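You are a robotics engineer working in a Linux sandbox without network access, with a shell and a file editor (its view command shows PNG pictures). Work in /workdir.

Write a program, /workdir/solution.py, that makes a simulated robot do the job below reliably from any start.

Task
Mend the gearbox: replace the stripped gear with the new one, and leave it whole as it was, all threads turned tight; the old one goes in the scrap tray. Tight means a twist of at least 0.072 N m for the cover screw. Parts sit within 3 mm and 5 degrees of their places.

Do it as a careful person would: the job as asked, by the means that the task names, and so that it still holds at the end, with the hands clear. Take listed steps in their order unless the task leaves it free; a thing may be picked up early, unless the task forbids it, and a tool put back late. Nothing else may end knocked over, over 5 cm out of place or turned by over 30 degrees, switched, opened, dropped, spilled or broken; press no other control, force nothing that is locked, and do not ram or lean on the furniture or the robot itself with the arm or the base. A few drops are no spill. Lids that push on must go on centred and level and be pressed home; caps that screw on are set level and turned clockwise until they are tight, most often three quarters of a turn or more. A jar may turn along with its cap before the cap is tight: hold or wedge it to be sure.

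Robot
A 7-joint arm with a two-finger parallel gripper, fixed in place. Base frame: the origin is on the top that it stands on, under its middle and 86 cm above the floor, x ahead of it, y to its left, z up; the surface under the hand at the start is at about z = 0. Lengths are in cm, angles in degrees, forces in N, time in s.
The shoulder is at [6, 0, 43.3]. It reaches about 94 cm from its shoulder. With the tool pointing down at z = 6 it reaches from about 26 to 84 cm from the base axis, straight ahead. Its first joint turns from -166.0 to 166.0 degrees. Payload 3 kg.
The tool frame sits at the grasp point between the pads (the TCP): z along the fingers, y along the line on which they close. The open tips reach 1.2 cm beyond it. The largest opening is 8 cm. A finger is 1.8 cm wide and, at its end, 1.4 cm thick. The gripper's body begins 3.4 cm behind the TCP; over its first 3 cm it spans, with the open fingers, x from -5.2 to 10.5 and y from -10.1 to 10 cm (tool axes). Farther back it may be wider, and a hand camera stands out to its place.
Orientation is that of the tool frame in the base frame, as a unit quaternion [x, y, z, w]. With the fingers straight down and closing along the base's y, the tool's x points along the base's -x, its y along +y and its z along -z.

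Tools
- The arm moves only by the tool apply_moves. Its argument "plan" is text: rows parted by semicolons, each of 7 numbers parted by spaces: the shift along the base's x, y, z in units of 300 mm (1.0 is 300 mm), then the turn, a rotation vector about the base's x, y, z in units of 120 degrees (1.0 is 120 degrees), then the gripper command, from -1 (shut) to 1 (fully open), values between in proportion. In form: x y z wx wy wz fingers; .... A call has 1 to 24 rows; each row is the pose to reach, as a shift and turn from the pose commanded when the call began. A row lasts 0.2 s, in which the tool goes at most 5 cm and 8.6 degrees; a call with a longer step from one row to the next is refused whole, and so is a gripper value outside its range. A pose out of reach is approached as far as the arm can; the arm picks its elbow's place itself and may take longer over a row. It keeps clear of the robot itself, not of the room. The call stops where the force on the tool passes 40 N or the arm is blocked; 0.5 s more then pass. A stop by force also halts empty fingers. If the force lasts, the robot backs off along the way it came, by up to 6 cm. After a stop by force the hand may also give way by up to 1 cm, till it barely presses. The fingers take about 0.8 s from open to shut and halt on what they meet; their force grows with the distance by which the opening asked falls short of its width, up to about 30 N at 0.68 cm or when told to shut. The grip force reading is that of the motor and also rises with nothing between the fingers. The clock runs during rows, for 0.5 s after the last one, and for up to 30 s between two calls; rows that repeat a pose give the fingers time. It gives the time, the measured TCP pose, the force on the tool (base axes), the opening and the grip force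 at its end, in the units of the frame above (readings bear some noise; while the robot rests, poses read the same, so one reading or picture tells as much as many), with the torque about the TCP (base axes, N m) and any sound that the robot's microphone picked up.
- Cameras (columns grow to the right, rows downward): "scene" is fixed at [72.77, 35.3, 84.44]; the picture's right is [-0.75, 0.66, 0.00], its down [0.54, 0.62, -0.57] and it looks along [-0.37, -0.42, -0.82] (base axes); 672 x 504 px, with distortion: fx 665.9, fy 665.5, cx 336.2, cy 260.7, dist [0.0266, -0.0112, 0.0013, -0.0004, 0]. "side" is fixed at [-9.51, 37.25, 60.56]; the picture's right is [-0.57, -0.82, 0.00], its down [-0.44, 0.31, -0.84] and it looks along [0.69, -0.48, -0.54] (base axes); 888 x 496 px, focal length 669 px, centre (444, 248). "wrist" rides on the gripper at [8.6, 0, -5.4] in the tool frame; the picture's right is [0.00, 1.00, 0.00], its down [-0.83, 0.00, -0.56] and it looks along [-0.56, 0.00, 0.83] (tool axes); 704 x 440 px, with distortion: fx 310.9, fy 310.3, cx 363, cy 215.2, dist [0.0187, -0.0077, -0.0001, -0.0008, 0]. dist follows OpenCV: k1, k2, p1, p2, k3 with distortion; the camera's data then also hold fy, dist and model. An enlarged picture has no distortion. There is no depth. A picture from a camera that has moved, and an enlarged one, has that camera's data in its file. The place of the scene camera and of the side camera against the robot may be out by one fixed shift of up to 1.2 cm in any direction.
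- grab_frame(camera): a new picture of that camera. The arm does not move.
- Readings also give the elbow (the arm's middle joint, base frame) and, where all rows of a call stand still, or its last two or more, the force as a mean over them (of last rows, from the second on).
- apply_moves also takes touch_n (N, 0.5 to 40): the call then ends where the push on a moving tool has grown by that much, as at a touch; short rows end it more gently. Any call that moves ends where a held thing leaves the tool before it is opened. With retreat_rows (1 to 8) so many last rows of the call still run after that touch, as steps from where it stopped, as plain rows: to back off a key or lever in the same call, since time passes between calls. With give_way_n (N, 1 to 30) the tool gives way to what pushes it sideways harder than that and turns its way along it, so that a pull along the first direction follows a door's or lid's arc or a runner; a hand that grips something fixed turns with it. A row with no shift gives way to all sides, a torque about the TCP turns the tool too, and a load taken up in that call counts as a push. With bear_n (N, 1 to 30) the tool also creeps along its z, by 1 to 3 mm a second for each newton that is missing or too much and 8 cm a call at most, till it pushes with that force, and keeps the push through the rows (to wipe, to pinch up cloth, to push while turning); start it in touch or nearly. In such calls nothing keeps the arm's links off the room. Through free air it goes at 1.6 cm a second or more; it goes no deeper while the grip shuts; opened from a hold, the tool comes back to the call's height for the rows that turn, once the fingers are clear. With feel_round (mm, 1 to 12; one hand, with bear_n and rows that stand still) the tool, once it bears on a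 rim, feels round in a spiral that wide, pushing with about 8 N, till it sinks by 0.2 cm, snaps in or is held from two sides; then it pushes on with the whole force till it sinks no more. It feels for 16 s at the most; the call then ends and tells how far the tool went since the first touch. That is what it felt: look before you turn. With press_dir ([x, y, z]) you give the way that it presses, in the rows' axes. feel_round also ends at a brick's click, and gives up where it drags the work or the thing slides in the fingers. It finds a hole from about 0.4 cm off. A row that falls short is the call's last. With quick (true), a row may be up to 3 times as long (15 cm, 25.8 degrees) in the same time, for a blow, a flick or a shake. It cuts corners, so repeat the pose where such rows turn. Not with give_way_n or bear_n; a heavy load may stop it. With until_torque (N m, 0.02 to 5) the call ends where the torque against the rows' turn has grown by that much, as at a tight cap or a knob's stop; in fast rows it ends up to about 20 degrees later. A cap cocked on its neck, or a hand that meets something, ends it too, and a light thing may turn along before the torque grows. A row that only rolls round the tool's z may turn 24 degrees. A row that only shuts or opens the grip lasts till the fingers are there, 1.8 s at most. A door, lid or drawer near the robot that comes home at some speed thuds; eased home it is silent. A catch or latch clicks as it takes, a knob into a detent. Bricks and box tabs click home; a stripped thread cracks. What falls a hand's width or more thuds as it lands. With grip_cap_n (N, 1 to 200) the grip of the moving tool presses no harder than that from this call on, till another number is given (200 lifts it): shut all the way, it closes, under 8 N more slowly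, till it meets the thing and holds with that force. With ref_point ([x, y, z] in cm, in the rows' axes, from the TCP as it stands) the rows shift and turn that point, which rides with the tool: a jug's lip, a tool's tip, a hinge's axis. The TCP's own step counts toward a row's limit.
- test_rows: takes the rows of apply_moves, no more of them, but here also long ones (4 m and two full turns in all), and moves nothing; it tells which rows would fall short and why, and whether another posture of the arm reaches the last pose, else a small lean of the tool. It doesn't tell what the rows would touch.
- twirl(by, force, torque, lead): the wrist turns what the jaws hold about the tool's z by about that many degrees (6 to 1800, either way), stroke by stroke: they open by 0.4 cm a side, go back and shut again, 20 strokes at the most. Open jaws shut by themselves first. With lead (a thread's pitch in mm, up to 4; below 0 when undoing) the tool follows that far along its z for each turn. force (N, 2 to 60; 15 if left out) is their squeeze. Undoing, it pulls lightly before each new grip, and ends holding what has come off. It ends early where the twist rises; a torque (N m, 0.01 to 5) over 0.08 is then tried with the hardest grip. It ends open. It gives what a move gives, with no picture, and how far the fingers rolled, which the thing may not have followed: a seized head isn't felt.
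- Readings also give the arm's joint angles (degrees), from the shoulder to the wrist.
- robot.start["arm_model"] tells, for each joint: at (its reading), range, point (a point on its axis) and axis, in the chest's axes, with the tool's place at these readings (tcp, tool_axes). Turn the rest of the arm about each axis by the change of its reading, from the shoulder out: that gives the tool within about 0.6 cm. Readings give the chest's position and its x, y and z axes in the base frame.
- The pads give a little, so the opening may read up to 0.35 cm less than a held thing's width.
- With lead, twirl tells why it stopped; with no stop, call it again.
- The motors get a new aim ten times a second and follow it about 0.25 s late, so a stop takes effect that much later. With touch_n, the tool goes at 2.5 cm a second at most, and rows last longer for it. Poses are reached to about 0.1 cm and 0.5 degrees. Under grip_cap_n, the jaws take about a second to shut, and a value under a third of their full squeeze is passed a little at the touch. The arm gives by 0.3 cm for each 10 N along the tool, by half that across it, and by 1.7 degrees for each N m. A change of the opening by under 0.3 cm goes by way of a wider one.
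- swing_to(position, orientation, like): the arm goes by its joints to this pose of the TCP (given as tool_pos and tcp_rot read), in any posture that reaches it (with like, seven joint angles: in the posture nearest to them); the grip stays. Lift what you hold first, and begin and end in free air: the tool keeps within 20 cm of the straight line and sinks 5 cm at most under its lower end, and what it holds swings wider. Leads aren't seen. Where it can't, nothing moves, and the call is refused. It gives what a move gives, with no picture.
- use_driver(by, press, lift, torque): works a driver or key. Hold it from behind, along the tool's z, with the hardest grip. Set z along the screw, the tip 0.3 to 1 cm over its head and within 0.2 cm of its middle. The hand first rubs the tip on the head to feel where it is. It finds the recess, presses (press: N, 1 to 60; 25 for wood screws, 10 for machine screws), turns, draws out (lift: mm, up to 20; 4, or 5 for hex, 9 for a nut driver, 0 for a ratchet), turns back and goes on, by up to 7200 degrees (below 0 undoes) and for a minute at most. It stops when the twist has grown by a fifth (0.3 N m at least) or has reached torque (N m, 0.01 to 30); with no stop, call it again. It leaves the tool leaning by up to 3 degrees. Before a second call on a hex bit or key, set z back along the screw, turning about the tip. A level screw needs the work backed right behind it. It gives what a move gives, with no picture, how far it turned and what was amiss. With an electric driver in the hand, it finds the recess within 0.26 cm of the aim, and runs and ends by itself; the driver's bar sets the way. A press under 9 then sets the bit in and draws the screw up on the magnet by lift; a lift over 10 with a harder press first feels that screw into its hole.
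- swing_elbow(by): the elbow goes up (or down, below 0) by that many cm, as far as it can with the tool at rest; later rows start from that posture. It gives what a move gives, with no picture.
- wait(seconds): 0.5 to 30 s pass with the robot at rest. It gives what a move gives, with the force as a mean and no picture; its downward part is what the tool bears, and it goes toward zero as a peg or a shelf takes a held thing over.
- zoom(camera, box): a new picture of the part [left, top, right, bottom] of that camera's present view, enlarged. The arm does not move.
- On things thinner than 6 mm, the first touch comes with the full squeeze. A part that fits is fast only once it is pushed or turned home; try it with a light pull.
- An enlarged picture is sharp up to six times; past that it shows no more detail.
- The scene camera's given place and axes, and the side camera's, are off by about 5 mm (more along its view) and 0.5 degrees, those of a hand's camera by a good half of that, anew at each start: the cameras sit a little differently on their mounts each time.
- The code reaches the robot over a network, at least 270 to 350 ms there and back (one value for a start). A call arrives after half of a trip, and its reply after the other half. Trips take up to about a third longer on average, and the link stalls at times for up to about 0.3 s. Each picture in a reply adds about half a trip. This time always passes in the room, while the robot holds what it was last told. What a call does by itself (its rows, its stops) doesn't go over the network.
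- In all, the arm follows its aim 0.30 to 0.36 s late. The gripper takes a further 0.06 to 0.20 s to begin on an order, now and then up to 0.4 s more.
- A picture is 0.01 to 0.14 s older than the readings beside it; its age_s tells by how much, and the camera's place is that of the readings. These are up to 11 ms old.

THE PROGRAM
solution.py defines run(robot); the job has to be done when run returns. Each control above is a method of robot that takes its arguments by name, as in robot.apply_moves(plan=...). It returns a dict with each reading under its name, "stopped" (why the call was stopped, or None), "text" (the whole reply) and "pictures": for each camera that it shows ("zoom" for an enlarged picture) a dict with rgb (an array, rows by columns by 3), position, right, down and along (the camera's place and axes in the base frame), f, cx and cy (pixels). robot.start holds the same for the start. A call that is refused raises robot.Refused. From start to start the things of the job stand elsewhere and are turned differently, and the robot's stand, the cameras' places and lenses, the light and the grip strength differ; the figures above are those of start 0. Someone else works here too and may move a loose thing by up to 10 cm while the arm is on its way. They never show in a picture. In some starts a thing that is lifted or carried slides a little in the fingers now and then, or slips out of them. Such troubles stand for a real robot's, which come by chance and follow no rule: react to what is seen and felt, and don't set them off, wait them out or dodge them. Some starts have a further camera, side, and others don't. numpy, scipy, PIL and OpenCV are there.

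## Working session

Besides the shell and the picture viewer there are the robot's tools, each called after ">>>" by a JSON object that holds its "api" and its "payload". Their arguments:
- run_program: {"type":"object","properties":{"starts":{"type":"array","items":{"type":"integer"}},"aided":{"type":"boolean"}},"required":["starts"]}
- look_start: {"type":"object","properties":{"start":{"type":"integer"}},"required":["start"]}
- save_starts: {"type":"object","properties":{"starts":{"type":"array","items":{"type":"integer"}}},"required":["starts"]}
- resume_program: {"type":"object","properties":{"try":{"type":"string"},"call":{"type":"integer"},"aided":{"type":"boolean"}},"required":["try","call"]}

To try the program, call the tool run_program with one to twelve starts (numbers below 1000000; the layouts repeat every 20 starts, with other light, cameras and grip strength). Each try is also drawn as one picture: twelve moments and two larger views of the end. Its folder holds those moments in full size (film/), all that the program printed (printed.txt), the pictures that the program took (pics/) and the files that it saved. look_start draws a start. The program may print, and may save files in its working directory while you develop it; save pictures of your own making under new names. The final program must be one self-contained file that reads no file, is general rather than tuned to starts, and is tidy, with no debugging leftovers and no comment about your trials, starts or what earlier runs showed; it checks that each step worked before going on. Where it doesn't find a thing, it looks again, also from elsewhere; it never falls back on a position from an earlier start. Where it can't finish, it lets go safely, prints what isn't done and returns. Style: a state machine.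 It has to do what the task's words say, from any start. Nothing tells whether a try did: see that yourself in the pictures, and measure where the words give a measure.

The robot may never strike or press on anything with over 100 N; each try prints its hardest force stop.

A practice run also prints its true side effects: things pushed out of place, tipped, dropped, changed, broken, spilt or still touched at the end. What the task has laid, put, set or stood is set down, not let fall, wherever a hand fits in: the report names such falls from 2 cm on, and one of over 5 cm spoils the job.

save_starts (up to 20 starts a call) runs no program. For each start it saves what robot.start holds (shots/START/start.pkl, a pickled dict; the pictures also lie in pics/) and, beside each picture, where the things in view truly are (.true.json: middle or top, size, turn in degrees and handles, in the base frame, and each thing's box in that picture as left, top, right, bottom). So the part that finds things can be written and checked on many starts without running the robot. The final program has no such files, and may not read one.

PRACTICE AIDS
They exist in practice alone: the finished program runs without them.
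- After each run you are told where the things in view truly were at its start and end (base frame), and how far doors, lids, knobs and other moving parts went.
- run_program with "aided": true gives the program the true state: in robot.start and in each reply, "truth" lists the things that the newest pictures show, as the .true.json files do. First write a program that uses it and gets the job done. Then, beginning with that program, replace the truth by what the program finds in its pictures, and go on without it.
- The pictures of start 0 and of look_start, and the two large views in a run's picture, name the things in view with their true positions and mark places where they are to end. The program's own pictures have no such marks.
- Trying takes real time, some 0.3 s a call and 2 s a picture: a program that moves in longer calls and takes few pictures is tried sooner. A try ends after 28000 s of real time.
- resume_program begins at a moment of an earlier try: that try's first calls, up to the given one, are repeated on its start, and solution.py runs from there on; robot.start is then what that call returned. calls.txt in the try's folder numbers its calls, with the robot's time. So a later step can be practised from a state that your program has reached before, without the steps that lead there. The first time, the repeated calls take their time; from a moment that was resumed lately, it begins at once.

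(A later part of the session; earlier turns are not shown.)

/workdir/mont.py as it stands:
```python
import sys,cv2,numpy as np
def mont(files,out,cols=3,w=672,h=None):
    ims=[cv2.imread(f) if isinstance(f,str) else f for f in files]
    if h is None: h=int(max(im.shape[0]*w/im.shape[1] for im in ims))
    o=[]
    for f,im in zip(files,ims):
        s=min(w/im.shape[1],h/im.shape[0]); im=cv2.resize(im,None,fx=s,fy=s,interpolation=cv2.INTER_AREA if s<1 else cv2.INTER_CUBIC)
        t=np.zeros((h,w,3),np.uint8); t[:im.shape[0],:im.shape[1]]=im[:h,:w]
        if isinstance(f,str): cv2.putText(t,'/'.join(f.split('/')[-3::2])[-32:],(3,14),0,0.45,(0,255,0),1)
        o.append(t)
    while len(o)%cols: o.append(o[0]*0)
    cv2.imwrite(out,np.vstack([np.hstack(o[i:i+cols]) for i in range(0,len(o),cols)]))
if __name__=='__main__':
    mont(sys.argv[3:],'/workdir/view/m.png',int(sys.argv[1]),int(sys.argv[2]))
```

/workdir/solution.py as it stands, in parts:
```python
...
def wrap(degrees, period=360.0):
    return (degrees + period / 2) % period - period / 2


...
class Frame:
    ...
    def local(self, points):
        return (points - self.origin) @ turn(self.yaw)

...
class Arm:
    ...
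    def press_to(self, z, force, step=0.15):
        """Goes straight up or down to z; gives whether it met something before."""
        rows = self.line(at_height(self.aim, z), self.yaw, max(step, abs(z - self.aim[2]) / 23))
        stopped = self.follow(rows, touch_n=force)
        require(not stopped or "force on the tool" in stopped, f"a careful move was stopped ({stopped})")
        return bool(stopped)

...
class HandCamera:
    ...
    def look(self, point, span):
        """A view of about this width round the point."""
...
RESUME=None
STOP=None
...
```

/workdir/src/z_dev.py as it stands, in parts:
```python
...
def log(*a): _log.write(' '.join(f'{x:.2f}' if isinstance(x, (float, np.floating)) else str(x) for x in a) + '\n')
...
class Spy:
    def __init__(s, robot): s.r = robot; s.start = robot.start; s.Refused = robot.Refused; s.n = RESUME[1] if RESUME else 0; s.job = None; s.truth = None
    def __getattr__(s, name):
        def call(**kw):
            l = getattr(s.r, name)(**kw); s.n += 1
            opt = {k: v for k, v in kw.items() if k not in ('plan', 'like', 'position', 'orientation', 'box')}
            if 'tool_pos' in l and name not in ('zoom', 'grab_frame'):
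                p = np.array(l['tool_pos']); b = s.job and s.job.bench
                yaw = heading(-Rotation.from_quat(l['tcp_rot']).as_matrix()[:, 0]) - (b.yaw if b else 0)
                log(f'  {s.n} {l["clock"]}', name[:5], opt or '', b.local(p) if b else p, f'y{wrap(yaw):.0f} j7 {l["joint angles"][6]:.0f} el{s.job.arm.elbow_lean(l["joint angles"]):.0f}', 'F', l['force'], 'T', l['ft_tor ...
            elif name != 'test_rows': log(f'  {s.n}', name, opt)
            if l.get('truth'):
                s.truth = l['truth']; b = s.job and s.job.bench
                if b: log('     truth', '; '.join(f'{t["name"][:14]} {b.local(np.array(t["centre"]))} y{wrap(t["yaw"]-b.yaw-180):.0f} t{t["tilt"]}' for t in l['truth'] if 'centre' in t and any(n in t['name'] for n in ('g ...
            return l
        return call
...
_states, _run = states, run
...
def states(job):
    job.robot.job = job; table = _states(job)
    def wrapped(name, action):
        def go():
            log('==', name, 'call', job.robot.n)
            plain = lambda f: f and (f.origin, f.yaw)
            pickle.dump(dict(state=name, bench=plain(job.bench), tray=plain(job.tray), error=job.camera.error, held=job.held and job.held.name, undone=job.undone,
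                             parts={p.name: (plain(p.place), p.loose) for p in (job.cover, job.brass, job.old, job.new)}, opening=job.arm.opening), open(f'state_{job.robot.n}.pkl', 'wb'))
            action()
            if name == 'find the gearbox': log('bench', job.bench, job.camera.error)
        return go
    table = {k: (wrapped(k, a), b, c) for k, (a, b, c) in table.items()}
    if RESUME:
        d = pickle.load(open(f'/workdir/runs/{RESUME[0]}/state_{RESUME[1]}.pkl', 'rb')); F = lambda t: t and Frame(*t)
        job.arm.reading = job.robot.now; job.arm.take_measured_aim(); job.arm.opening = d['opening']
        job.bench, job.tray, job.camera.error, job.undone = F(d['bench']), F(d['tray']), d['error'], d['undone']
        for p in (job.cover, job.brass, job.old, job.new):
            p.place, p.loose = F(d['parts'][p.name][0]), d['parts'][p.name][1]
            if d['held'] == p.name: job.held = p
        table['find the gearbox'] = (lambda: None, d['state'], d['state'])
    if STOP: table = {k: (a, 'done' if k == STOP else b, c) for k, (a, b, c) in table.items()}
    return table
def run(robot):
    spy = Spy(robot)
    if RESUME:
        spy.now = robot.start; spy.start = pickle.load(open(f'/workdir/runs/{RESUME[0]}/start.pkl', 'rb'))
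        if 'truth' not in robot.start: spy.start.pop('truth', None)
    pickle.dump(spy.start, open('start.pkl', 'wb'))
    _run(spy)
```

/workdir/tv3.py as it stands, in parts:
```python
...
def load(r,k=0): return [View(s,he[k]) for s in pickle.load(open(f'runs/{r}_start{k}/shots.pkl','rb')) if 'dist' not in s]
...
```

```bash
cd /workdir; sed -n '/== lift the brass/,$p' runs/023_start14/log.txt | cut -c1-250 | grep -v '^     truth' | head -60
```

```text
== lift the brass gear call 197
  198 410.9 apply  [19.5  -5.37 14.45] y-90 j7 52 el52 F [-0.2, -0.4, 0.3] T -0.04 w 3.46 0.00  
  199 414.6 apply  [-3.23  0.03 14.49] y0 j7 -49 el30 F [-0.4, -0.2, -0.3] T 0.04 w 3.46 0.10  
  200 416.3 apply  [-3.22  0.02 14.49] y0 j7 -49 el30 F [0.2, 0.8, -1.2] T 0.00 w 2.27 0.00  
  201 419.0 apply {'touch_n': 5} [-3.11  0.04 10.58] y0 j7 -53 el31 F [0.1, -0.9, 0.4] T 0.01 w 2.27 0.00  
  202 420.4 apply  [-3.13  0.03 10.58] y0 j7 -53 el31 F [-1.1, -1.0, -0.7] T 0.01 w 2.27 0.10  
  203 424.1 apply {'touch_n': 3} [-3.12  0.03  8.92] y0 j7 -55 el31 F [-0.2, 0.4, 0.1] T 0.02 w 2.27 0.30 stopped in row 14: the force on the tool changed by as much as was asked 
  204 425.5 apply  [-3.12  0.04  9.02] y0 j7 -55 el31 F [-0.9, -0.2, 0.3] T 0.01 w 2.27 0.00  
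  205 427.2 apply  [-3.12  0.04  9.02] y0 j7 -55 el31 F [0.7, 0.9, -0.3] T 0.03 w 0.97 20.00  
  206 430.7 apply {'touch_n': 15} [-3.12 -0.   11.38] y0 j7 -52 el30 F [0.6, 0.2, -0.5] T 0.03 w 0.97 19.80  
== park the brass gear call 206
  207 432.3 apply  [-3.11  0.01 14.47] y0 j7 -48 el29 F [0.5, 0.3, -2.1] T 0.01 w 0.97 19.70  
  208 435.0 apply  [13.08 11.98 14.47] y0 j7 -25 el37 F [0.3, 0.0, -1.3] T 0.01 w 0.97 19.50  
  209 439.9 apply {'touch_n': 4} [13.08 11.97  5.91] y0 j7 -27 el38 F [1.5, -0.1, 0.9] T -0.01 w 0.95 20.20 stopped in row 20: the force on the tool changed by as much as was asked 
!! Trouble: something is in the way of the brass gear.
  210 441.9 apply  [13.   11.98 13.49] y0 j7 -26 el38 F [0.3, 0.3, -2.1] T -0.02 w 0.95 19.40  
== lift the brass gear call 210
== park the brass gear call 210
  211 443.3 apply  [12.97 11.96 14.47] y0 j7 -25 el37 F [1.1, 0.3, -1.8] T -0.01 w 0.95 20.40  
  212 445.1 apply  [ 5.89 14.   14.51] y0 j7 -27 el34 F [-1.2, -0.1, -1.8] T 0.02 w 0.95 19.90  
  213 450.0 apply {'touch_n': 4} [ 6.04 13.98  5.92] y0 j7 -31 el34 F [-0.5, 0.8, 0.1] T 0.02 w 0.95 19.90 stopped in row 20: the force on the tool changed by as much as was asked 
!! Trouble: something is in the way of the brass gear.
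  214 452.0 apply  [ 5.99 13.98 13.39] y0 j7 -27 el34 F [-0.2, 0.2, -1.5] T 0.01 w 0.95 20.40  
== lift the brass gear call 214
== park the brass gear call 214
  215 453.5 apply  [ 5.99 13.95 14.45] y0 j7 -26 el33 F [0.3, 0.5, -1.6] T -0.01 w 0.95 20.30  
  216 455.3 apply  [12.95 15.49 14.55] y0 j7 -21 el37 F [1.0, -0.6, -1.0] T -0.03 w 0.95 20.10  
  217 460.1 apply {'touch_n': 4} [13.03 15.56  5.91] y0 j7 -23 el37 F [0.9, -0.5, 0.3] T 0.00 w 0.95 19.40 stopped in row 20: the force on the tool changed by as much as was asked 
!! Trouble: something is in the way of the brass gear.
  218 462.2 apply  [12.99 15.47 13.51] y0 j7 -21 el37 F [0.6, 0.4, -2.0] T 0.02 w 0.95 20.50  
== lift the brass gear call 218
== park the brass gear call 218
  219 463.6 apply  [12.97 15.45 14.51] y0 j7 -21 el36 F [0.0, -0.6, -0.7] T 0.04 w 0.95 20.20  
  220 465.3 apply  [12.98 12.01 14.5 ] y0 j7 -24 el36 F [1.0, -0.4, -0.9] T -0.03 w 0.95 20.40  
  221 470.2 apply {'touch_n': 4} [13.09 12.01  5.9 ] y0 j7 -26 el36 F [0.6, 0.1, 0.3] T 0.03 w 0.95 19.90 stopped in row 20: the force on the tool changed by as much as was asked 
!! Trouble: something is in the way of the brass gear.
  222 472.2 apply  [12.99 11.99 13.42] y0 j7 -25 el36 F [-0.9, 0.0, -0.9] T -0.02 w 0.95 19.90  
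== lift the brass gear call 222
  223 473.6 apply  [13.   12.   14.44] y0 j7 -24 el35 F [-0.1, 0.1, -1.2] T -0.02 w 0.95 19.60  
  224 475.5 apply  [ 6.01 13.94 14.49] y0 j7 -26 el32 F [0.0, -0.2, -1.0] T 0.03 w 0.95 19.30  
  225 479.2 apply {'touch_n': 4} [ 6.01 14.03  8.51] y0 j7 -28 el31 F [-0.1, -0.4, 0.1] T -0.02 w 0.00 15.40 stopped in row 14: the held thing left the tool 
!! Trouble: a careful move was stopped (stopped in row 14: the held thing left the tool; the commanded pose is now the measured one).
!! Not done: park the brass gear, lift the stripped gear, scrap the stripped gear, fetch the new gear, fit the new gear, fetch the brass gear, fit the brass gear, fetch the cover, fit the cover, tighten the far screw, tighten the near screw.
```

```bash
cd /workdir && sed -n '/== lift the brass/,/== lift the stripped/p;/== fetch the brass/,$p' runs/023_start0/log.txt | cut -c1-330 | head -60
```

```text
== lift the brass gear call 199
  200 412.0 apply  [19.67 -5.38 14.38] y-90 j7 46 el55 F [-0.4, 0.1, -0.5] T 0.02 w 3.44 0.00  
     truth black gear [ 2.78 -0.02  6.4 ] y0 t0; new gear [18.98  4.49  1.5 ] y0 t0; brass output g [-3.12 -0.02  8.4 ] y0 t0; gearbox cover [22.68 -5.51  2.7 ] y0 t0; cover screw [29.98 -5.51  2.  ] y43 t0; cover screw [15.28 -5.52  2.  ] y21 t0; stripped gear [-0.02 -0.02  6.7 ] y0 t0
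  201 415.8 apply  [-3.13 -0.16 14.5 ] y0 j7 -56 el35 F [0.5, 0.7, 0.3] T 0.01 w 3.44 0.10  
     truth black gear [ 2.78 -0.02  6.4 ] y0 t0; new gear [18.98  4.49  1.5 ] y0 t0; brass output g [-3.12 -0.02  8.4 ] y0 t0; gearbox cover [22.68 -5.51  2.7 ] y0 t0; cover screw [29.98 -5.51  2.  ] y43 t0; cover screw [15.28 -5.52  2.  ] y21 t0; stripped gear [-0.02 -0.02  6.7 ] y0 t0; scrap tray [-25.52  -5.73   1.3 ] y8 t0
  202 417.4 apply  [-3.13 -0.17 14.5 ] y0 j7 -56 el35 F [0.2, 0.7, 0.6] T 0.01 w 2.24 0.00  
     truth black gear [ 2.78 -0.02  6.4 ] y0 t0; new gear [18.98  4.49  1.5 ] y0 t0; brass output g [-3.12 -0.02  8.4 ] y0 t0; gearbox cover [22.68 -5.51  2.7 ] y0 t0; cover screw [29.98 -5.51  2.  ] y43 t0; cover screw [15.28 -5.52  2.  ] y21 t0; stripped gear [-0.02 -0.02  6.7 ] y0 t0; scrap tray [-25.52  -5.73   1.3 ] y8 t0
  203 420.0 apply {'touch_n': 5} [-3.14  0.05 10.67] y0 j7 -61 el36 F [0.6, -0.4, 0.0] T -0.03 w 2.24 0.00  
     truth black gear [ 2.78 -0.02  6.4 ] y0 t0; new gear [18.98  4.49  1.5 ] y0 t0; brass output g [-3.12 -0.02  8.4 ] y0 t0; gearbox cover [22.68 -5.51  2.7 ] y0 t0; cover screw [29.98 -5.51  2.  ] y43 t0; cover screw [15.28 -5.52  2.  ] y21 t0; stripped gear [-0.02 -0.02  6.7 ] y0 t0; scrap tray [-25.52  -5.73   1.3 ] y8 t0
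  204 421.4 apply  [-3.15  0.03 10.57] y0 j7 -61 el36 F [0.3, -0.2, -0.2] T -0.01 w 2.24 0.00  
     truth black gear [ 2.78 -0.02  6.4 ] y0 t0; new gear [18.98  4.49  1.5 ] y0 t0; brass output g [-3.12 -0.02  8.4 ] y0 t0; gearbox cover [22.68 -5.51  2.7 ] y0 t0; cover screw [29.98 -5.51  2.  ] y43 t0; cover screw [15.28 -5.52  2.  ] y21 t0; stripped gear [-0.02 -0.02  6.7 ] y0 t0; scrap tray [-25.52  -5.73   1.3 ] y8 t0
  205 425.0 apply {'touch_n': 3} [-3.15 -0.    8.93] y0 j7 -63 el37 F [0.4, 0.7, -0.3] T -0.01 w 2.24 0.20 stopped in row 14: the force on the tool changed by as much as was asked 
     truth black gear [ 2.78 -0.02  6.4 ] y0 t0; new gear [18.98  4.49  1.5 ] y0 t0; brass output g [-3.12 -0.02  8.4 ] y0 t0; gearbox cover [22.68 -5.51  2.7 ] y0 t0; cover screw [29.98 -5.51  2.  ] y43 t0; cover screw [15.28 -5.52  2.  ] y21 t0; stripped gear [-0.02 -0.02  6.7 ] y0 t0; scrap tray [-25.52  -5.73   1.3 ] y8 t0
  206 426.5 apply  [-3.15 -0.    8.93] y0 j7 -63 el37 F [1.5, -1.0, 0.0] T -0.02 w 2.24 0.10  
     truth black gear [ 2.78 -0.02  6.4 ] y0 t0; new gear [18.98  4.49  1.5 ] y0 t0; brass output g [-3.12 -0.02  8.4 ] y0 t0; gearbox cover [22.68 -5.51  2.7 ] y0 t0; cover screw [29.98 -5.51  2.  ] y43 t0; cover screw [15.28 -5.52  2.  ] y21 t0; stripped gear [-0.02 -0.02  6.7 ] y0 t0; scrap tray [-25.52  -5.73   1.3 ] y8 t0
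  207 428.3 apply  [-3.15 -0.01  9.03] y0 j7 -62 el36 F [0.7, 0.3, -0.1] T 0.02 w 0.94 29.90  
     truth black gear [ 2.78 -0.02  6.4 ] y0 t0; new gear [18.98  4.49  1.5 ] y0 t0; brass output g [-3.12 -0.02  8.4 ] y0 t0; gearbox cover [22.68 -5.51  2.7 ] y0 t0; cover screw [29.98 -5.51  2.  ] y43 t0; cover screw [15.28 -5.52  2.  ] y21 t0; stripped gear [-0.02 -0.02  6.7 ] y0 t0; scrap tray [-25.52  -5.73   1.3 ] y8 t0
  208 431.8 apply {'touch_n': 15} [-3.07  0.07 11.35] y0 j7 -60 el35 F [-0.2, 1.1, -0.2] T 0.00 w 0.94 29.90  
     truth black gear [ 2.78 -0.02  6.4 ] y0 t0; new gear [18.98  4.49  1.5 ] y0 t0; brass output g [-3.02  0.08 10.7 ] y0 t0; gearbox cover [22.68 -5.51  2.7 ] y0 t0; cover screw [29.98 -5.51  2.  ] y43 t0; cover screw [15.28 -5.52  2.  ] y21 t0; stripped gear [-0.02 -0.02  6.7 ] y0 t0; scrap tray [-25.52  -5.73   1.3 ] y8 t0
== park the brass gear call 208
  209 433.4 apply  [-3.04 -0.04 14.48] y0 j7 -56 el35 F [-0.3, -0.3, -2.1] T -0.01 w 0.94 30.10  
     truth black gear [ 2.78 -0.02  6.4 ] y0 t0; new gear [18.98  4.49  1.5 ] y0 t0; brass output g [-3.02 -0.02 13.8 ] y0 t0; gearbox cover [22.68 -5.51  2.7 ] y0 t0; cover screw [29.98 -5.51  2.  ] y43 t0; cover screw [15.28 -5.52  2.  ] y21 t0; stripped gear [-0.02 -0.02  6.7 ] y0 t0; scrap tray [-25.52  -5.73   1.3 ] y8 t0
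  210 436.0 apply  [13.25 11.86 14.42] y-0 j7 -31 el42 F [-0.4, -0.3, -1.6] T 0.01 w 0.94 29.40  
     truth black gear [ 2.78 -0.02  6.4 ] y0 t0; new gear [18.98  4.49  1.5 ] y0 t0; brass output g [13.28 11.88 13.8 ] y0 t0; gearbox cover [22.68 -5.51  2.7 ] y0 t0; cover screw [29.98 -5.51  2.  ] y43 t0; cover screw [15.28 -5.52  2.  ] y21 t0; stripped gear [-0.02 -0.02  6.7 ] y0 t0; scrap tray [-25.52  -5.73   1.3 ] y8 t0
  211 441.0 apply {'touch_n': 4} [12.99 11.92  4.78] y-0 j7 -34 el42 F [-0.1, -0.4, -0.7] T 0.01 w 0.94 30.70  
     truth black gear [ 2.78 -0.02  6.4 ] y0 t0; new gear [18.98  4.49  1.5 ] y0 t0; brass output g [12.98 11.88  4.2 ] y0 t0; gearbox cover [22.68 -5.51  2.7 ] y0 t0; cover screw [29.98 -5.51  2.  ] y43 t0; cover screw [15.28 -5.52  2.  ] y21 t0; stripped gear [-0.02 -0.02  6.7 ] y0 t0; scrap tray [-25.52  -5.73   1.3 ] y8 t0
  212 442.4 apply  [12.85 12.06  4.78] y-0 j7 -34 el42 F [0.7, 0.5, -0.3] T -0.01 w 0.94 29.90  
     truth black gear [ 2.78 -0.02  6.4 ] y0 t0; new gear [18.98  4.49  1.5 ] y0 t0; brass output g [12.88 12.08  4.2 ] y0 t0; gearbox cover [22.68 -5.51  2.7 ] y0 t0; cover screw [29.98 -5.51  2.  ] y43 t0; cover screw [15.28 -5.52  2.  ] y21 t0; stripped gear [-0.02 -0.02  6.7 ] y0 t0; scrap tray [-25.52  -5.73   1.3 ] y8 t0
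  213 443.9 apply  [12.97 12.07  4.73] y-0 j7 -34 el42 F [-0.8, -0.5, -1.1] T 0.02 w 0.94 30.00  
     truth black gear [ 2.78 -0.02  6.4 ] y0 t0; new gear [18.98  4.49  1.5 ] y0 t0; brass output g [12.98 12.08  4.1 ] y0 t0; gearbox cover [22.68 -5.51  2.7 ] y0 t0; cover screw [29.98 -5.51  2.  ] y43 t0; cover screw [15.28 -5.52  2.  ] y21 t0; stripped gear [-0.02 -0.02  6.7 ] y0 t0; scrap tray [-25.52  -5.73   1.3 ] y8 t0
  214 447.2 apply {'touch_n': 4} [13.   12.08  3.44] y-0 j7 -34 el42 F [-0.5, 0.1, -0.2] T 0.02 w 0.94 30.00 stopped in row 12: the force on the tool changed by as much as was asked 
     truth black gear [ 2.78 -0.02  6.4 ] y0 t0; new gear [18.98  4.49  1.5 ] y0 t0; brass output g [12.98 12.08  2.8 ] y0 t0; gearbox cover [22.68 -5.51  2.7 ] y0 t0; cover screw [29.98 -5.51  2.  ] y43 t0; cover screw [15.28 -5.52  2.  ] y21 t0; stripped gear [-0.02 -0.02  6.7 ] y0 t0; scrap tray [-25.52  -5.73   1.3 ] y8 t0
  215 448.9 apply  [13.   12.08  3.43] y-0 j7 -34 el42 F [0.3, -0.2, -1.0] T 0.01 w 2.27 0.00  
     truth black gear [ 2.78 -0.02  6.4 ] y0 t0; new gear [18.98  4.49  1.5 ] y0 t0; brass output g [12.98 12.08  2.8 ] y0 t0; gearbox cover [22.68 -5.51  2.7 ] y0 t0; cover screw [29.98 -5.51  2.  ] y43 t0; cover screw [15.28 -5.52  2.  ] y21 t0; stripped gear [-0.02 -0.02  6.7 ] y0 t0; scrap tray [-25.52  -5.73   1.3 ] y8 t0
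  216 450.5 apply  [12.99 11.92  6.64] y0 j7 -33 el42 F [0.6, 0.5, 0.2] T 0.02 w 2.27 0.10  
     truth black gear [ 2.78 -0.02  6.4 ] y0 t0; new gear [18.98  4.49  1.5 ] y0 t0; brass output g [12.98 12.08  2.8 ] y0 t0; gearbox cover [22.68 -5.51  2.7 ] y0 t0; cover screw [29.98 -5.51  2.  ] y43 t0; cover screw [15.28 -5.52  2.  ] y21 t0; stripped gear [-0.02 -0.02  6.7 ] y0 t0; scrap tray [-25.52  -5.73   1.3 ] y8 t0
== lift the stripped gear call 216
== fetch the brass gear call 271
  272 572.7 apply  [13.31 12.21 14.71] y-0 j7 -26 el34 F [0.5, -0.3, -0.3] T -0.01 w 2.21 0.00  
     truth black gear [ 2.78 -0.02  6.4 ] y0 t0; new gear [-0.02 -0.02  6.7 ] y5 t0; brass output g [12.98 12.08  2.8 ] y0 t0; gearbox cover [22.68 -5.51  2.7 ] y0 t0; cover screw [29.98 -5.51  2.  ] y43 t0; cover screw [15.28 -5.52  2.  ] y21 t0; stripped gear [-23.62  -5.53   1.5 ] y-80 t0; scrap tray [-25.52  -5.73   1.3 ] y8
  273 574.2 apply  [13.3  12.19 14.72] y-0 j7 -26 el34 F [0.0, -0.5, 0.3] T -0.02 w 2.21 0.10  
     truth black gear [ 2.78 -0.02  6.4 ] y0 t0; new gear [-0.02 -0.02  6.7 ] y5 t0; brass output g [12.98 12.08  2.8 ] y0 t0; gearbox cover [22.68 -5.51  2.7 ] y0 t0; cover screw [29.98 -5.51  2.  ] y43 t0; cover screw [15.28 -5.52  2.  ] y21 t0; stripped gear [-23.62  -5.53   1.5 ] y-80 t0; scrap tray [-25.52  -5.73   1.3 ] y8
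  274 zoom {'camera': 'wrist'}
     truth black gear [ 2.78 -0.02  6.4 ] y0 t0; new gear [-0.02 -0.02  6.7 ] y5 t0; brass output g [12.98 12.08  2.8 ] y0 t0; gearbox cover [22.68 -5.51  2.7 ] y0 t0; cover screw [29.98 -5.51  2.  ] y43 t0; cover screw [15.28 -5.52  2.  ] y21 t0; stripped gear [-23.62  -5.53   1.5 ] y-80 t0; scrap tray [-25.52  -5.73   1.3 ] y8
find brass gear 0.69 [-0.06  0.06  0.  ] -5.00
  275 576.2 apply  [13.12 12.16 14.52] y-5 j7 -22 el34 F [-0.2, 0.0, 1.1] T -0.01 w 2.21 0.00  
     truth black gear [ 2.78 -0.02  6.4 ] y0 t0; new gear [-0.02 -0.02  6.7 ] y5 t0; brass output g [12.98 12.08  2.8 ] y0 t0; gearbox cover [22.68 -5.51  2.7 ] y0 t0; cover screw [29.98 -5.51  2.  ] y43 t0; cover screw [15.28 -5.52  2.  ] y21 t0; stripped gear [-23.62  -5.53   1.5 ] y-80 t0; scrap tray [-25.52  -5.73   1.3 ] y8
  276 581.3 apply {'touch_n': 5} [12.78 11.93  4.92] y-5 j7 -27 el35 F [-0.6, 0.7, -0.2] T 0.01 w 2.21 0.00  
     truth black gear [ 2.78 -0.02  6.4 ] y0 t0; new gear [-0.02 -0.02  6.7 ] y5 t0; brass output g [ 9.28 15.98  2.5 ] y6 t36; gearbox cover [22.68 -5.51  2.7 ] y0 t0; cover screw [29.98 -5.51  2.  ] y43 t0; cover screw [15.28 -5.52  2.  ] y21 t0; stripped gear [-23.62  -5.53   1.5 ] y-80 t0; scrap tray [-25.52  -5.73   1.3 ] y
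  277 582.8 apply  [12.72 11.88  4.84] y-5 j7 -27 el35 F [0.7, 0.3, 0.3] T 0.00 w 2.21 0.10  
     truth black gear [ 2.78 -0.02  6.4 ] y0 t0; new gear [-0.02 -0.02  6.7 ] y5 t0; brass output g [ 9.28 15.98  2.5 ] y6 t36; gearbox cover [22.68 -5.51  2.7 ] y0 t0; cover screw [29.98 -5.51  2.  ] y43 t0; cover screw [15.28 -5.52  2.  ] y21 t0; stripped gear [-23.62  -5.53   1.5 ] y-80 t0; scrap tray [-25.52  -5.73   1.3 ] y
  278 584.1 apply  [12.87 12.05  4.97] y-5 j7 -27 el35 F [-0.2, 0.3, 0.7] T 0.01 w 2.21 0.10  
     truth black gear [ 2.78 -0.02  6.4 ] y0 t0; new gear [-0.02 -0.02  6.7 ] y5 t0; brass output g [ 9.28 15.98  2.5 ] y6 t36; gearbox cover [22.68 -5.51  2.7 ] y0 t0; cover screw [29.98 -5.51  2.  ] y43 t0; cover screw [15.28 -5.52  2.  ] y21 t0; stripped gear [-23.62  -5.53   1.5 ] y-80 t0; scrap tray [-25.52  -5.73   1.3 ] y
  279 585.7 apply  [12.87 12.05  4.96] y-5 j7 -27 el35 F [-0.1, 0.5, -1.2] T -0.01 w 2.21 0.10  
     truth black gear [ 2.78 -0.02  6.4 ] y0 t0; new gear [-0.02 -0.02  6.7 ] y5 t0; brass output g [ 9.28 15.98  2.5 ] y6 t36; gearbox cover [22.68 -5.51  2.7 ] y0 t0; cover screw [29.98 -5.51  2.  ] y43 t0; cover screw [15.28 -5.52  2.  ] y21 t0; stripped gear [-23.62  -5.53   1.5 ] y-80 t0; scrap tray [-25.52  -5.73   1.3 ] y
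  280 587.1 apply  [12.93 12.14  4.95] y-5 j7 -27 el35 F [0.1, 0.3, -0.1] T 0.02 w 2.21 0.00  
     truth black gear [ 2.78 -0.02  6.4 ] y0 t0; new gear [-0.02 -0.02  6.7 ] y5 t0; brass output g [ 9.28 15.98  2.5 ] y6 t36; gearbox cover [22.68 -5.51  2.7 ] y0 t0; cover screw [29.98 -5.51  2.  ] y43 t0; cover screw [15.28 -5.52  2.  ] y21 t0; stripped gear [-23.62  -5.53   1.5 ] y-80 t0; scrap tray [-25.52  -5.73   1.3 ] y
  281 588.5 apply  [12.95 11.99  4.97] y-5 j7 -27 el35 F [0.3, 0.0, -0.5] T 0.02 w 2.21 0.10  
     truth black gear [ 2.78 -0.02  6.4 ] y0 t0; new gear [-0.02 -0.02  6.7 ] y5 t0; brass output g [ 9.28 15.98  2.5 ] y6 t36; gearbox cover [22.68 -5.51  2.7 ] y0 t0; cover screw [29.98 -5.51  2.  ] y43 t0; cover screw [15.28 -5.52  2.  ] y21 t0; stripped gear [-23.62  -5.53   1.5 ] y-80 t0; scrap tray [-25.52  -5.73   1.3 ] y
  282 592.3 apply {'touch_n': 3} [12.95 12.03  2.81] y-5 j7 -27 el35 F [0.8, 0.6, -1.0] T -0.03 w 2.21 0.10  
```

```bash
cd /workdir
grep -v '^     truth' runs/023_start8/log.txt | grep -B9 -A14 'is stuck' | cut -c1-200; for k in 7 8; do grep -h 'PROBE\|CHECK\|^find\|^tray\|^pose\|^bench' runs/023_start$k/log.txt | cut -c1-200; done;  grep -h '^bench' runs/023_start{0,14}/log.txt
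```

```text
  186 375.7 apply  [-3.19 -0.03 11.28] y-90 j7 16 el49 F [-0.5, 0.0, -0.2] T 0.01 w 3.46 0.10  
  187 377.1 apply  [-3.19 -0.04 11.29] y-90 j7 16 el49 F [0.1, -0.2, -0.8] T 0.01 w 3.46 0.00  
  188 378.6 apply  [-3.04 -0.03 11.4 ] y-90 j7 16 el49 F [-0.2, -0.6, -0.5] T 0.02 w 3.46 0.00  
  189 380.0 apply  [-3.12  0.04 11.38] y-90 j7 16 el49 F [-0.5, 0.2, -0.4] T 0.01 w 3.46 0.10  
  190 383.2 apply {'touch_n': 3} [-3.11  0.03  9.83] y-90 j7 14 el50 F [0.5, -0.1, 0.6] T 0.00 w 3.46 0.10 stopped in row 12: the force on the tool changed by as much as was asked 
  191 384.7 apply  [-3.12  0.04 10.  ] y-90 j7 15 el50 F [1.2, 0.3, 0.3] T 0.00 w 3.46 0.10  
  192 386.5 apply  [-3.12  0.05 10.  ] y-90 j7 15 el50 F [0.0, 0.5, 0.5] T 0.02 w 2.13 33.50  
  193 388.6 apply {'touch_n': 15} [-3.11  0.05 10.46] y-90 j7 15 el50 F [0.6, -0.3, -0.4] T 0.01 w 2.13 33.80 stopped in row 6: the force on the tool changed by as much as was asked 
  194 390.4 apply {'touch_n': 5} [-3.14  0.08 10.06] y-90 j7 14 el50 F [-0.5, 0.1, 2.1] T 0.01 w 2.13 34.20  
!! Trouble: the cover is stuck.
  195 392.2 apply  [-3.13  0.08 10.06] y-90 j7 14 el50 F [1.0, 0.6, 0.0] T -0.03 w 3.14 0.10  
  196 393.9 apply  [-3.22  0.11 13.51] y-90 j7 19 el47 F [-0.2, -0.6, 0.4] T -0.01 w 3.14 0.00  
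== lift the cover call 196
  197 395.3 apply  [-3.27  0.02 14.58] y-90 j7 20 el46 F [0.4, 0.3, 0.3] T 0.02 w 3.14 0.00  
  198 396.7 apply  [-3.2  -0.06 14.57] y-90 j7 20 el46 F [0.7, 0.2, -0.1] T 0.00 w 3.14 0.10  
  199 398.1 apply  [-3.2  -0.06 14.58] y-90 j7 20 el46 F [0.1, 1.3, -0.1] T 0.02 w 3.44 0.10  
  200 zoom {'camera': 'wrist'}
find cover 0.36 [-0.15 -0.    0.  ] 4.75
  201 400.1 apply  [-3.3   0.06 14.57] y-85 j7 15 el46 F [-0.3, -0.1, 0.2] T 0.01 w 3.44 0.00  
  202 402.5 apply {'touch_n': 5} [-3.27  0.16 11.31] y-85 j7 11 el48 F [0.5, 0.7, 0.3] T 0.02 w 3.44 0.10  
  203 403.9 apply  [-3.23  0.11 11.31] y-85 j7 11 el48 F [0.2, 0.3, -0.2] T 0.03 w 3.44 0.00  
  204 405.4 apply  [-3.29  0.04 11.31] y-85 j7 10 el48 F [-0.9, 0.9, -0.1] T 0.01 w 3.44 0.00  
  205 406.8 apply  [-3.28  0.05 11.21] y-85 j7 10 el48 F [-0.2, 0.2, -0.1] T 0.01 w 3.44 0.10  
  206 408.2 apply  [-3.23 -0.02 11.31] y-85 j7 10 el48 F [0.2, -0.2, -0.4] T -0.02 w 3.44 0.00  
bench Frame(origin=array([ 4.92, 55.9 ,  0.  ]), yaw=np.float64(89.96808118228896)) [-0.29 -0.14  0.71 -0.01 -0.16  0.05]
tray Frame(origin=array([ 8.42, 32.15,  0.  ]), yaw=-90.0) 0.96
pose [-23.75  -3.51   0.4 ] 3.03 5.55 5.55
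tray Frame(origin=array([ 8.42, 32.15,  0.  ]), yaw=-90.0) 0.80
find stripped gear 0.78 [-0.06  0.    0.  ] -5.00
find new gear 0.83 [-0.03 -0.    0.  ] -5.00
find brass gear 0.62 [ 0.03 -0.06  0.  ] -5.00
find cover 0.55 [-0.03 -0.18  0.  ] 0.00
PROBE seated [-24]
GRIPCHECK 10.00 33.80 stopped in row 3: the torque grew by the amount asked; the commanded p 9.99
PROBE gripcheck [-14]
PROBE plain [-6]
TOPCHECK stopped in row 2: the torque grew by the amount asked; the commanded p 10.23
PROBE topcheck [-5]
PROBE top [1]
PROBE seated [-45]
GRIPCHECK 9.95 33.60 stopped in row 3: the torque grew by the amount asked; the commanded p 9.95
PROBE gripcheck [-28]
PROBE plain [-15]
TOPCHECK stopped in row 2: the torque grew by the amount asked; the commanded p 10.23
PROBE topcheck [-15]
PROBE top [-12]
bench Frame(origin=array([35.89, -4.89,  0.  ]), yaw=np.float64(-0.0007248378268072483)) [-0.01 -0.04 -0.43 -0.07  0.23 -0.01]
find cover 0.36 [-0.15 -0.    0.  ] 4.75
tray Frame(origin=array([ 20.89, -13.39,   0.  ]), yaw=-78.0) 0.91
pose [-15.23 -10.8    0.4 ] -90.59 1.79 -1.10
tray Frame(origin=array([ 20.89, -13.64,   0.  ]), yaw=-78.0) 0.71
find stripped gear 0.85 [-0.18 -0.09  0.  ] -5.00
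find new gear 0.84 [-0.03 -0.    0.  ] -5.00
find brass gear 0.63 [0.03 0.12 0.  ] -5.00
find cover 0.54 [0.12 0.03 0.  ] -5.00
PROBE seated [-26]
GRIPCHECK 9.91 33.70 stopped in row 3: the torque grew by the amount asked; the commanded p 9.94
PROBE gripcheck [-32]
PROBE plain [-11]
TOPCHECK stopped in row 2: the torque grew by the amount asked; the commanded p 10.22
PROBE topcheck [-11]
PROBE top [-10]
PROBE seated [-27]
GRIPCHECK 9.97 33.90 stopped in row 3: the torque grew by the amount asked; the commanded p 9.98
PROBE gripcheck [-24]
PROBE plain [-13]
TOPCHECK stopped in row 2: the torque grew by the amount asked; the commanded p 10.25
PROBE topcheck [-13]
PROBE top [-11]
bench Frame(origin=array([50.92, -4.88,  0.  ]), yaw=np.float64(-0.02356780164995372)) [ 0.16  0.02  0.4  -0.02  0.13  0.11]
bench Frame(origin=array([55.94, -4.95,  0.  ]), yaw=np.float64(-0.040564792845533666)) [-0.12  0.11  0.38 -0.02 -0.18 -0.02]
```

```bash
cd /workdir && ls runs/023_start0/pics | tr '\n' ' ' && python3 mont.py 3 520 runs/023_start0/pics/274_zoom.png runs/023_start0/pics/28*_zoom.png runs/023_start0/pics/29*_zoom.png
```

```text
000_scene.json 000_scene.png 000_side.json 000_side.png 000_wrist.json 000_wrist.png 007_zoom.json 007_zoom.png 010_zoom.json 010_zoom.png 012_zoom.json 012_zoom.png 271_zoom.json 271_zoom.png 285_zoom.json 285_zoom.png 286_zoom.json 286_zoom.png 289_zoom.json 289_zoom.png 319_zoom.json 319_zoom.png 334_zoom.json 334_zoom.png 338_zoom.json 338_zoom.png 342_zoom.json 342_zoom.png [ WARN:0@0.006] global loadsave.cpp:275 findDecoder imread_('runs/023_start0/pics/274_zoom.png'): can't open/read file: check file path/integrity
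[ WARN:0@0.030] global loadsave.cpp:275 findDecoder imread_('runs/023_start0/pics/29*_zoom.png'): can't open/read file: check file path/integrity
Traceback (most recent call last):
  File "/workdir/mont.py", line 14, in <module>
    mont(sys.argv[3:],'/workdir/view/m.png',int(sys.argv[1]),int(sys.argv[2]))
    ~~~~^^^^^^^^^^^^^^^^^^^^^^^^^^^^^^^^^^^^^^^^^^^^^^^^^^^^^^^^^^^^^^^^^^^^^^
  File "/workdir/mont.py", line 4, in mont
    if h is None: h=int(max(im.shape[0]*w/im.shape[1] for im in ims))
                        ~~~^^^^^^^^^^^^^^^^^^^^^^^^^^^^^^^^^^^^^^^^^
  File "/workdir/mont.py", line 4, in <genexpr>
    if h is None: h=int(max(im.shape[0]*w/im.shape[1] for im in ims))
                            ^^^^^^^^
AttributeError: 'NoneType' object has no attribute 'shape'
```

View /workdir/view/m.png

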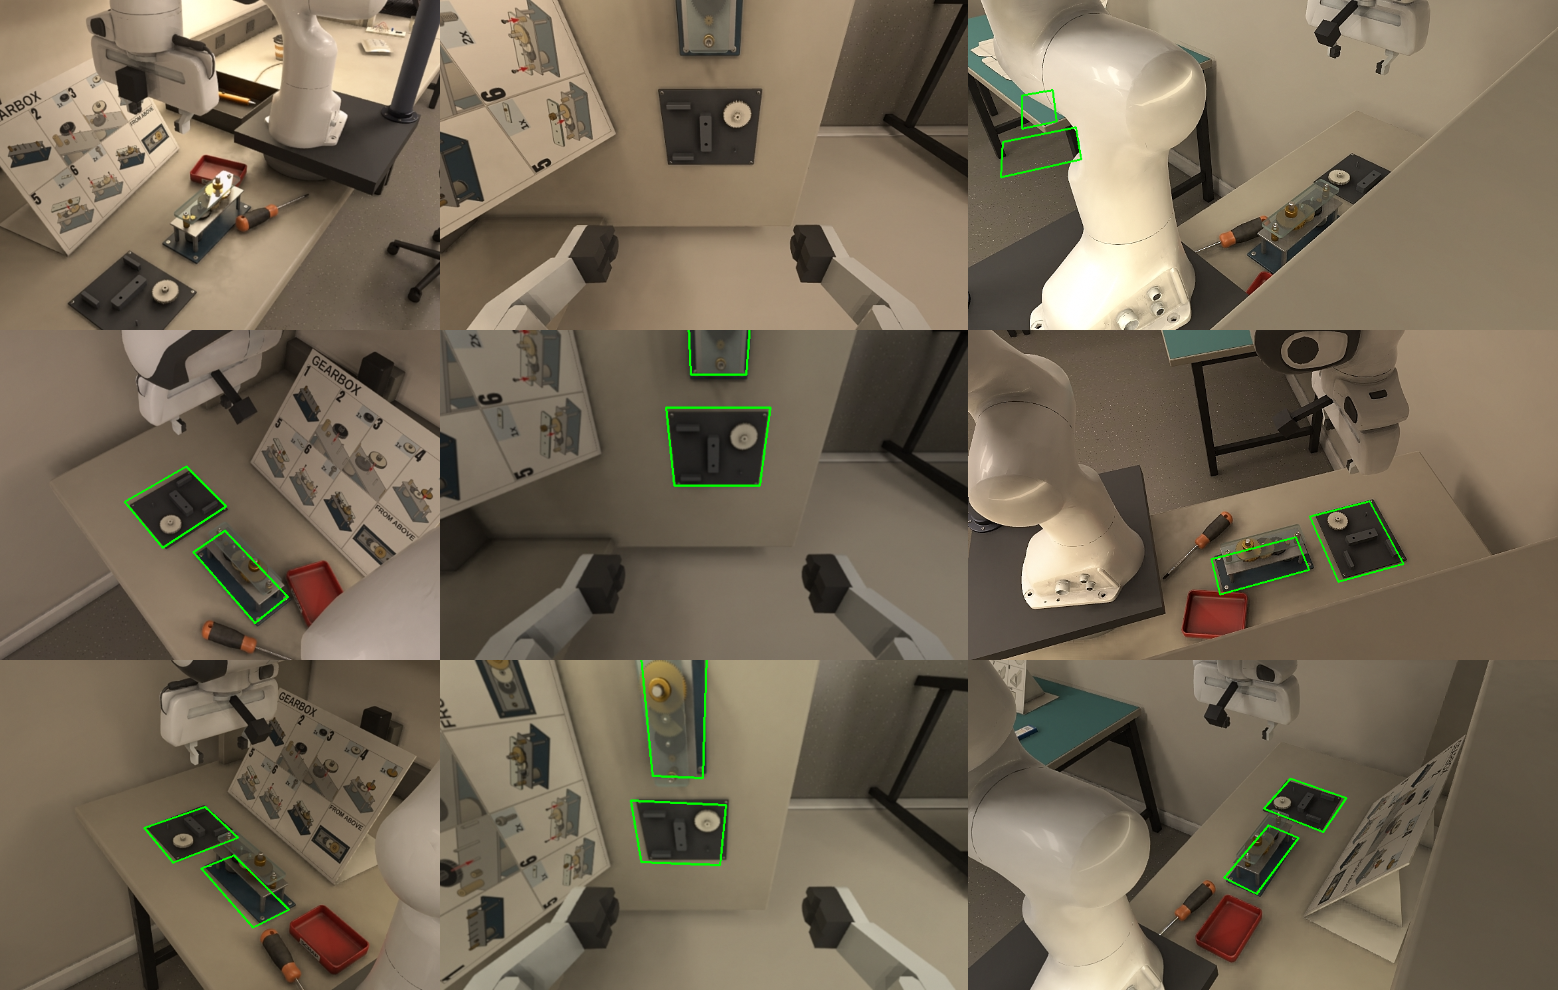

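```bash
cd /workdir && python3 mont.py 3 480 runs/023_start0/pics/{319,334,338}_zoom.png runs/023_start8/pics/$(ls runs/023_start8/pics | grep zoom.png | sed -n 4p) $(ls runs/023_start8/pics/*zoom.png | sed -n '5p;10p'); sed -n '272,278p' runs/023_start0/calls.txt; head -3 runs/023_start0/calls.txt; grep -v '^     truth' runs/023_start14/log.txt | tail -3 | cut -c1-200; grep -A1 '^  20[5-9] ' runs/023_start14/log.txt | grep -o 'brass output g[^;]*'
```

```text
272 572.7 s apply_moves
273 574.2 s apply_moves
274 574.6 s zoom
275 576.2 s apply_moves
276 581.3 s apply_moves
277 582.8 s apply_moves
278 584.1 s apply_moves
1 7.8 s apply_moves
2 10.6 s apply_moves
3 12.5 s swing_to
  225 479.2 apply {'touch_n': 4} [ 6.01 14.03  8.51] y0 j7 -28 el31 F [-0.1, -0.4, 0.1] T -0.02 w 0.00 15.40 stopped in row 14: the held thing left the tool 
!! Trouble: a careful move was stopped (stopped in row 14: the held thing left the tool; the commanded pose is now the measured one).
!! Not done: park the brass gear, lift the stripped gear, scrap the stripped gear, fetch the new gear, fit the new gear, fetch the brass gear, fit the brass gear, fetch the cover, fit the cover, tight
brass output g [-3.14  0.05  8.4 ] y0 t0
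brass output g [-3.14 -0.05 10.7 ] y0 t0
brass output g [-3.14  0.05 13.8 ] y0 t0
brass output g [13.05 11.96 13.9 ] y0 t0
brass output g [13.05 11.96  2.8 ] y0 t1
```

View /workdir/view/m.png

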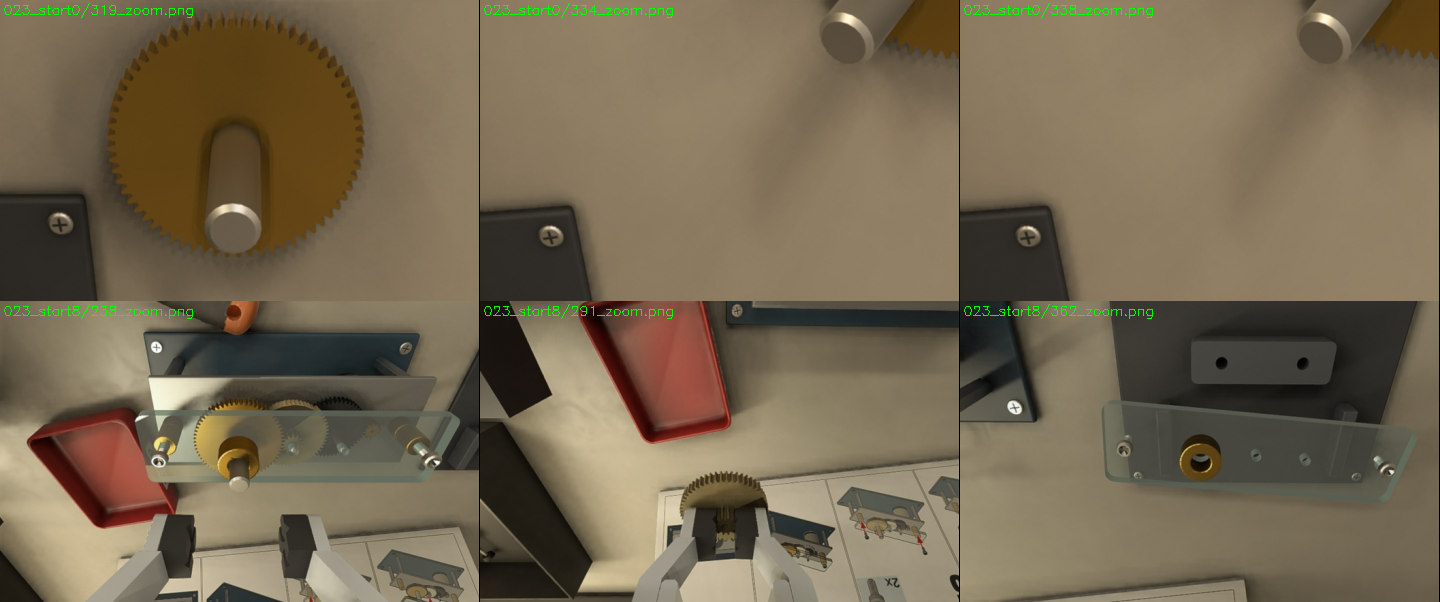

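```bash
cd /workdir && python3 - <<'E'
s=open('src/z_dev.py').read()
s=s.replace("""        d = pickle.load(open(f'/workdir/runs/{RESUME[0]}/state_{RESUME[1]}.pkl', 'rb'))""","""        n = max(k for k in (int(f[6:-4]) for f in os.listdir(f'/workdir/runs/{RESUME[0]}') if f.startswith('state_')) if k <= RESUME[1])
        d = pickle.load(open(f'/workdir/runs/{RESUME[0]}/state_{n}.pkl', 'rb'))""")
s=s.replace("""        table['find the gearbox'] = (lambda: None, d['state'], d['state'])
""","""        table['find the gearbox'] = (lambda: None, d['state'], d['state'])
        if 'experiment' in globals(): table['find the gearbox'] = (lambda: experiment(job), THEN, 'done')
""")
s=s.replace("""                if b: log('     truth', '; '.join(f'{t["name"][:14]} {b.local(np.array(t["centre"]))} y{wrap(t["yaw"]-b.yaw-180):.0f} t{t["tilt"]}' for t in l['truth'] if 'centre' in t and any(n in t['name'] for n in ('gear', 'cover', 'scrap'))))
""","""                if b:
                    out = []
                    for t in l['truth']:
                        if 'centre' in t and any(n in t['name'] for n in ('gear', 'cover', 'scrap')):
                            c = b.local(np.array(t['centre'])); text = f'{t["name"][:9]} {c.round(1)} y{wrap(t["yaw"]-b.yaw-180):.0f} t{t["tilt"]}'
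                            if (t['name'], text) not in s.seen: out.append(text)
                    s.seen = {(t['name'], f'{t["name"][:9]} {b.local(np.array(t["centre"])).round(1)} y{wrap(t["yaw"]-b.yaw-180):.0f} t{t["tilt"]}') for t in l['truth'] if 'centre' in t}
                    if out: log('     truth', '; '.join(out))
""").replace("s.truth = None","s.truth = None; s.seen = set()")
s=s.replace("    _run(spy)\n","    _run(spy)\nTHEN = 'done'\n")
open('src/z_dev.py','w').write(s)
E
cat > mk.sh <<'E'
#!/bin/bash
# mk.sh [RESUME tuple] [STOP state] [experiment file] -> dev solution.py
cd /workdir; cat src/[a-e]_*.py > solution.py; echo -e "\nRESUME=${1:-None}\nSTOP=${2:-None}" >> solution.py; cat src/z_dev.py $3 >> solution.py; python3 -m py_compile solution.py
E
cat > e.py <<'E'
def experiment(job):
    a=job.arm
    for k in range(10):
        a.press_to(a.aim[2]-.96,5,.5); job.camera.look(job.bench(12,13,2),16)
    job.robot.zoom(camera='scene',box=[100,200,400,480])
E
./mk.sh "('023_start0',275)" None e.py
```

```text
(no output)
```

>>> {"api": "resume_program", "payload": {"try": "023_start0", "call": 275, "aided": true}}

```text
start 0: the program ran to its end; ended at 597 s after 25 calls; force stops 0; side effects: none; picture: runs/024_start0/film.png
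truly, at the start (base frame, cm): black gear middle [53.7, -4.9, 6.4], turned 180.0 degrees; new gear middle [69.9, -0.4, 1.5], turned 180.0 degrees; brass output gear middle [47.8, -4.9, 8.4], turned 180.0 degrees; gearbox cover middle [50.9, -4.9, 8.9], turned 180.0 degrees; cover screw middle [58.2, -4.9, 8.2], turned -180.0 degrees; cover screw middle [43.6, -4.9, 8.2], turned -180.0 degrees; stripped gear middle [50.9, -4.9, 6.7], turned 180.0 degrees; scrap tray top [25.4, -10.6, 0.4], turned -172.0 degrees; leaflet middle [46.0, -32.2, 13.3], turned -171.0 degrees; scrap tray middle [25.4, -10.6, 1.3], turned -172.0 degrees; cross screwdriver middle [24.6, -0.7, 1.5], turned 175.0 degrees; black wall adapter middle [65.0, -55.3, 17.0], turned 180.0 degrees
truly, at the end (base frame, cm): black gear middle [53.7, -4.9, 6.4], turned 180.0 degrees; new gear middle [50.9, -4.9, 6.7], turned -175.0 degrees; brass output gear middle [64.0, 7.2, 2.8], turned 180.0 degrees; gearbox cover middle [73.6, -10.4, 2.7], turned -179.0 degrees; cover screw middle [80.9, -10.3, 2.0], turned -143.0 degrees; cover screw middle [66.3, -10.4, 2.0], turned -139.0 degrees; stripped gear middle [27.3, -10.5, 1.5], turned 100.0 degrees; scrap tray top [25.4, -10.6, 0.4], turned -172.0 degrees; leaflet middle [46.0, -32.2, 13.3], turned -171.0 degrees; cross screwdriver middle [24.6, -0.7, 1.5], turned 175.0 degrees
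The gearbox is mended.
```

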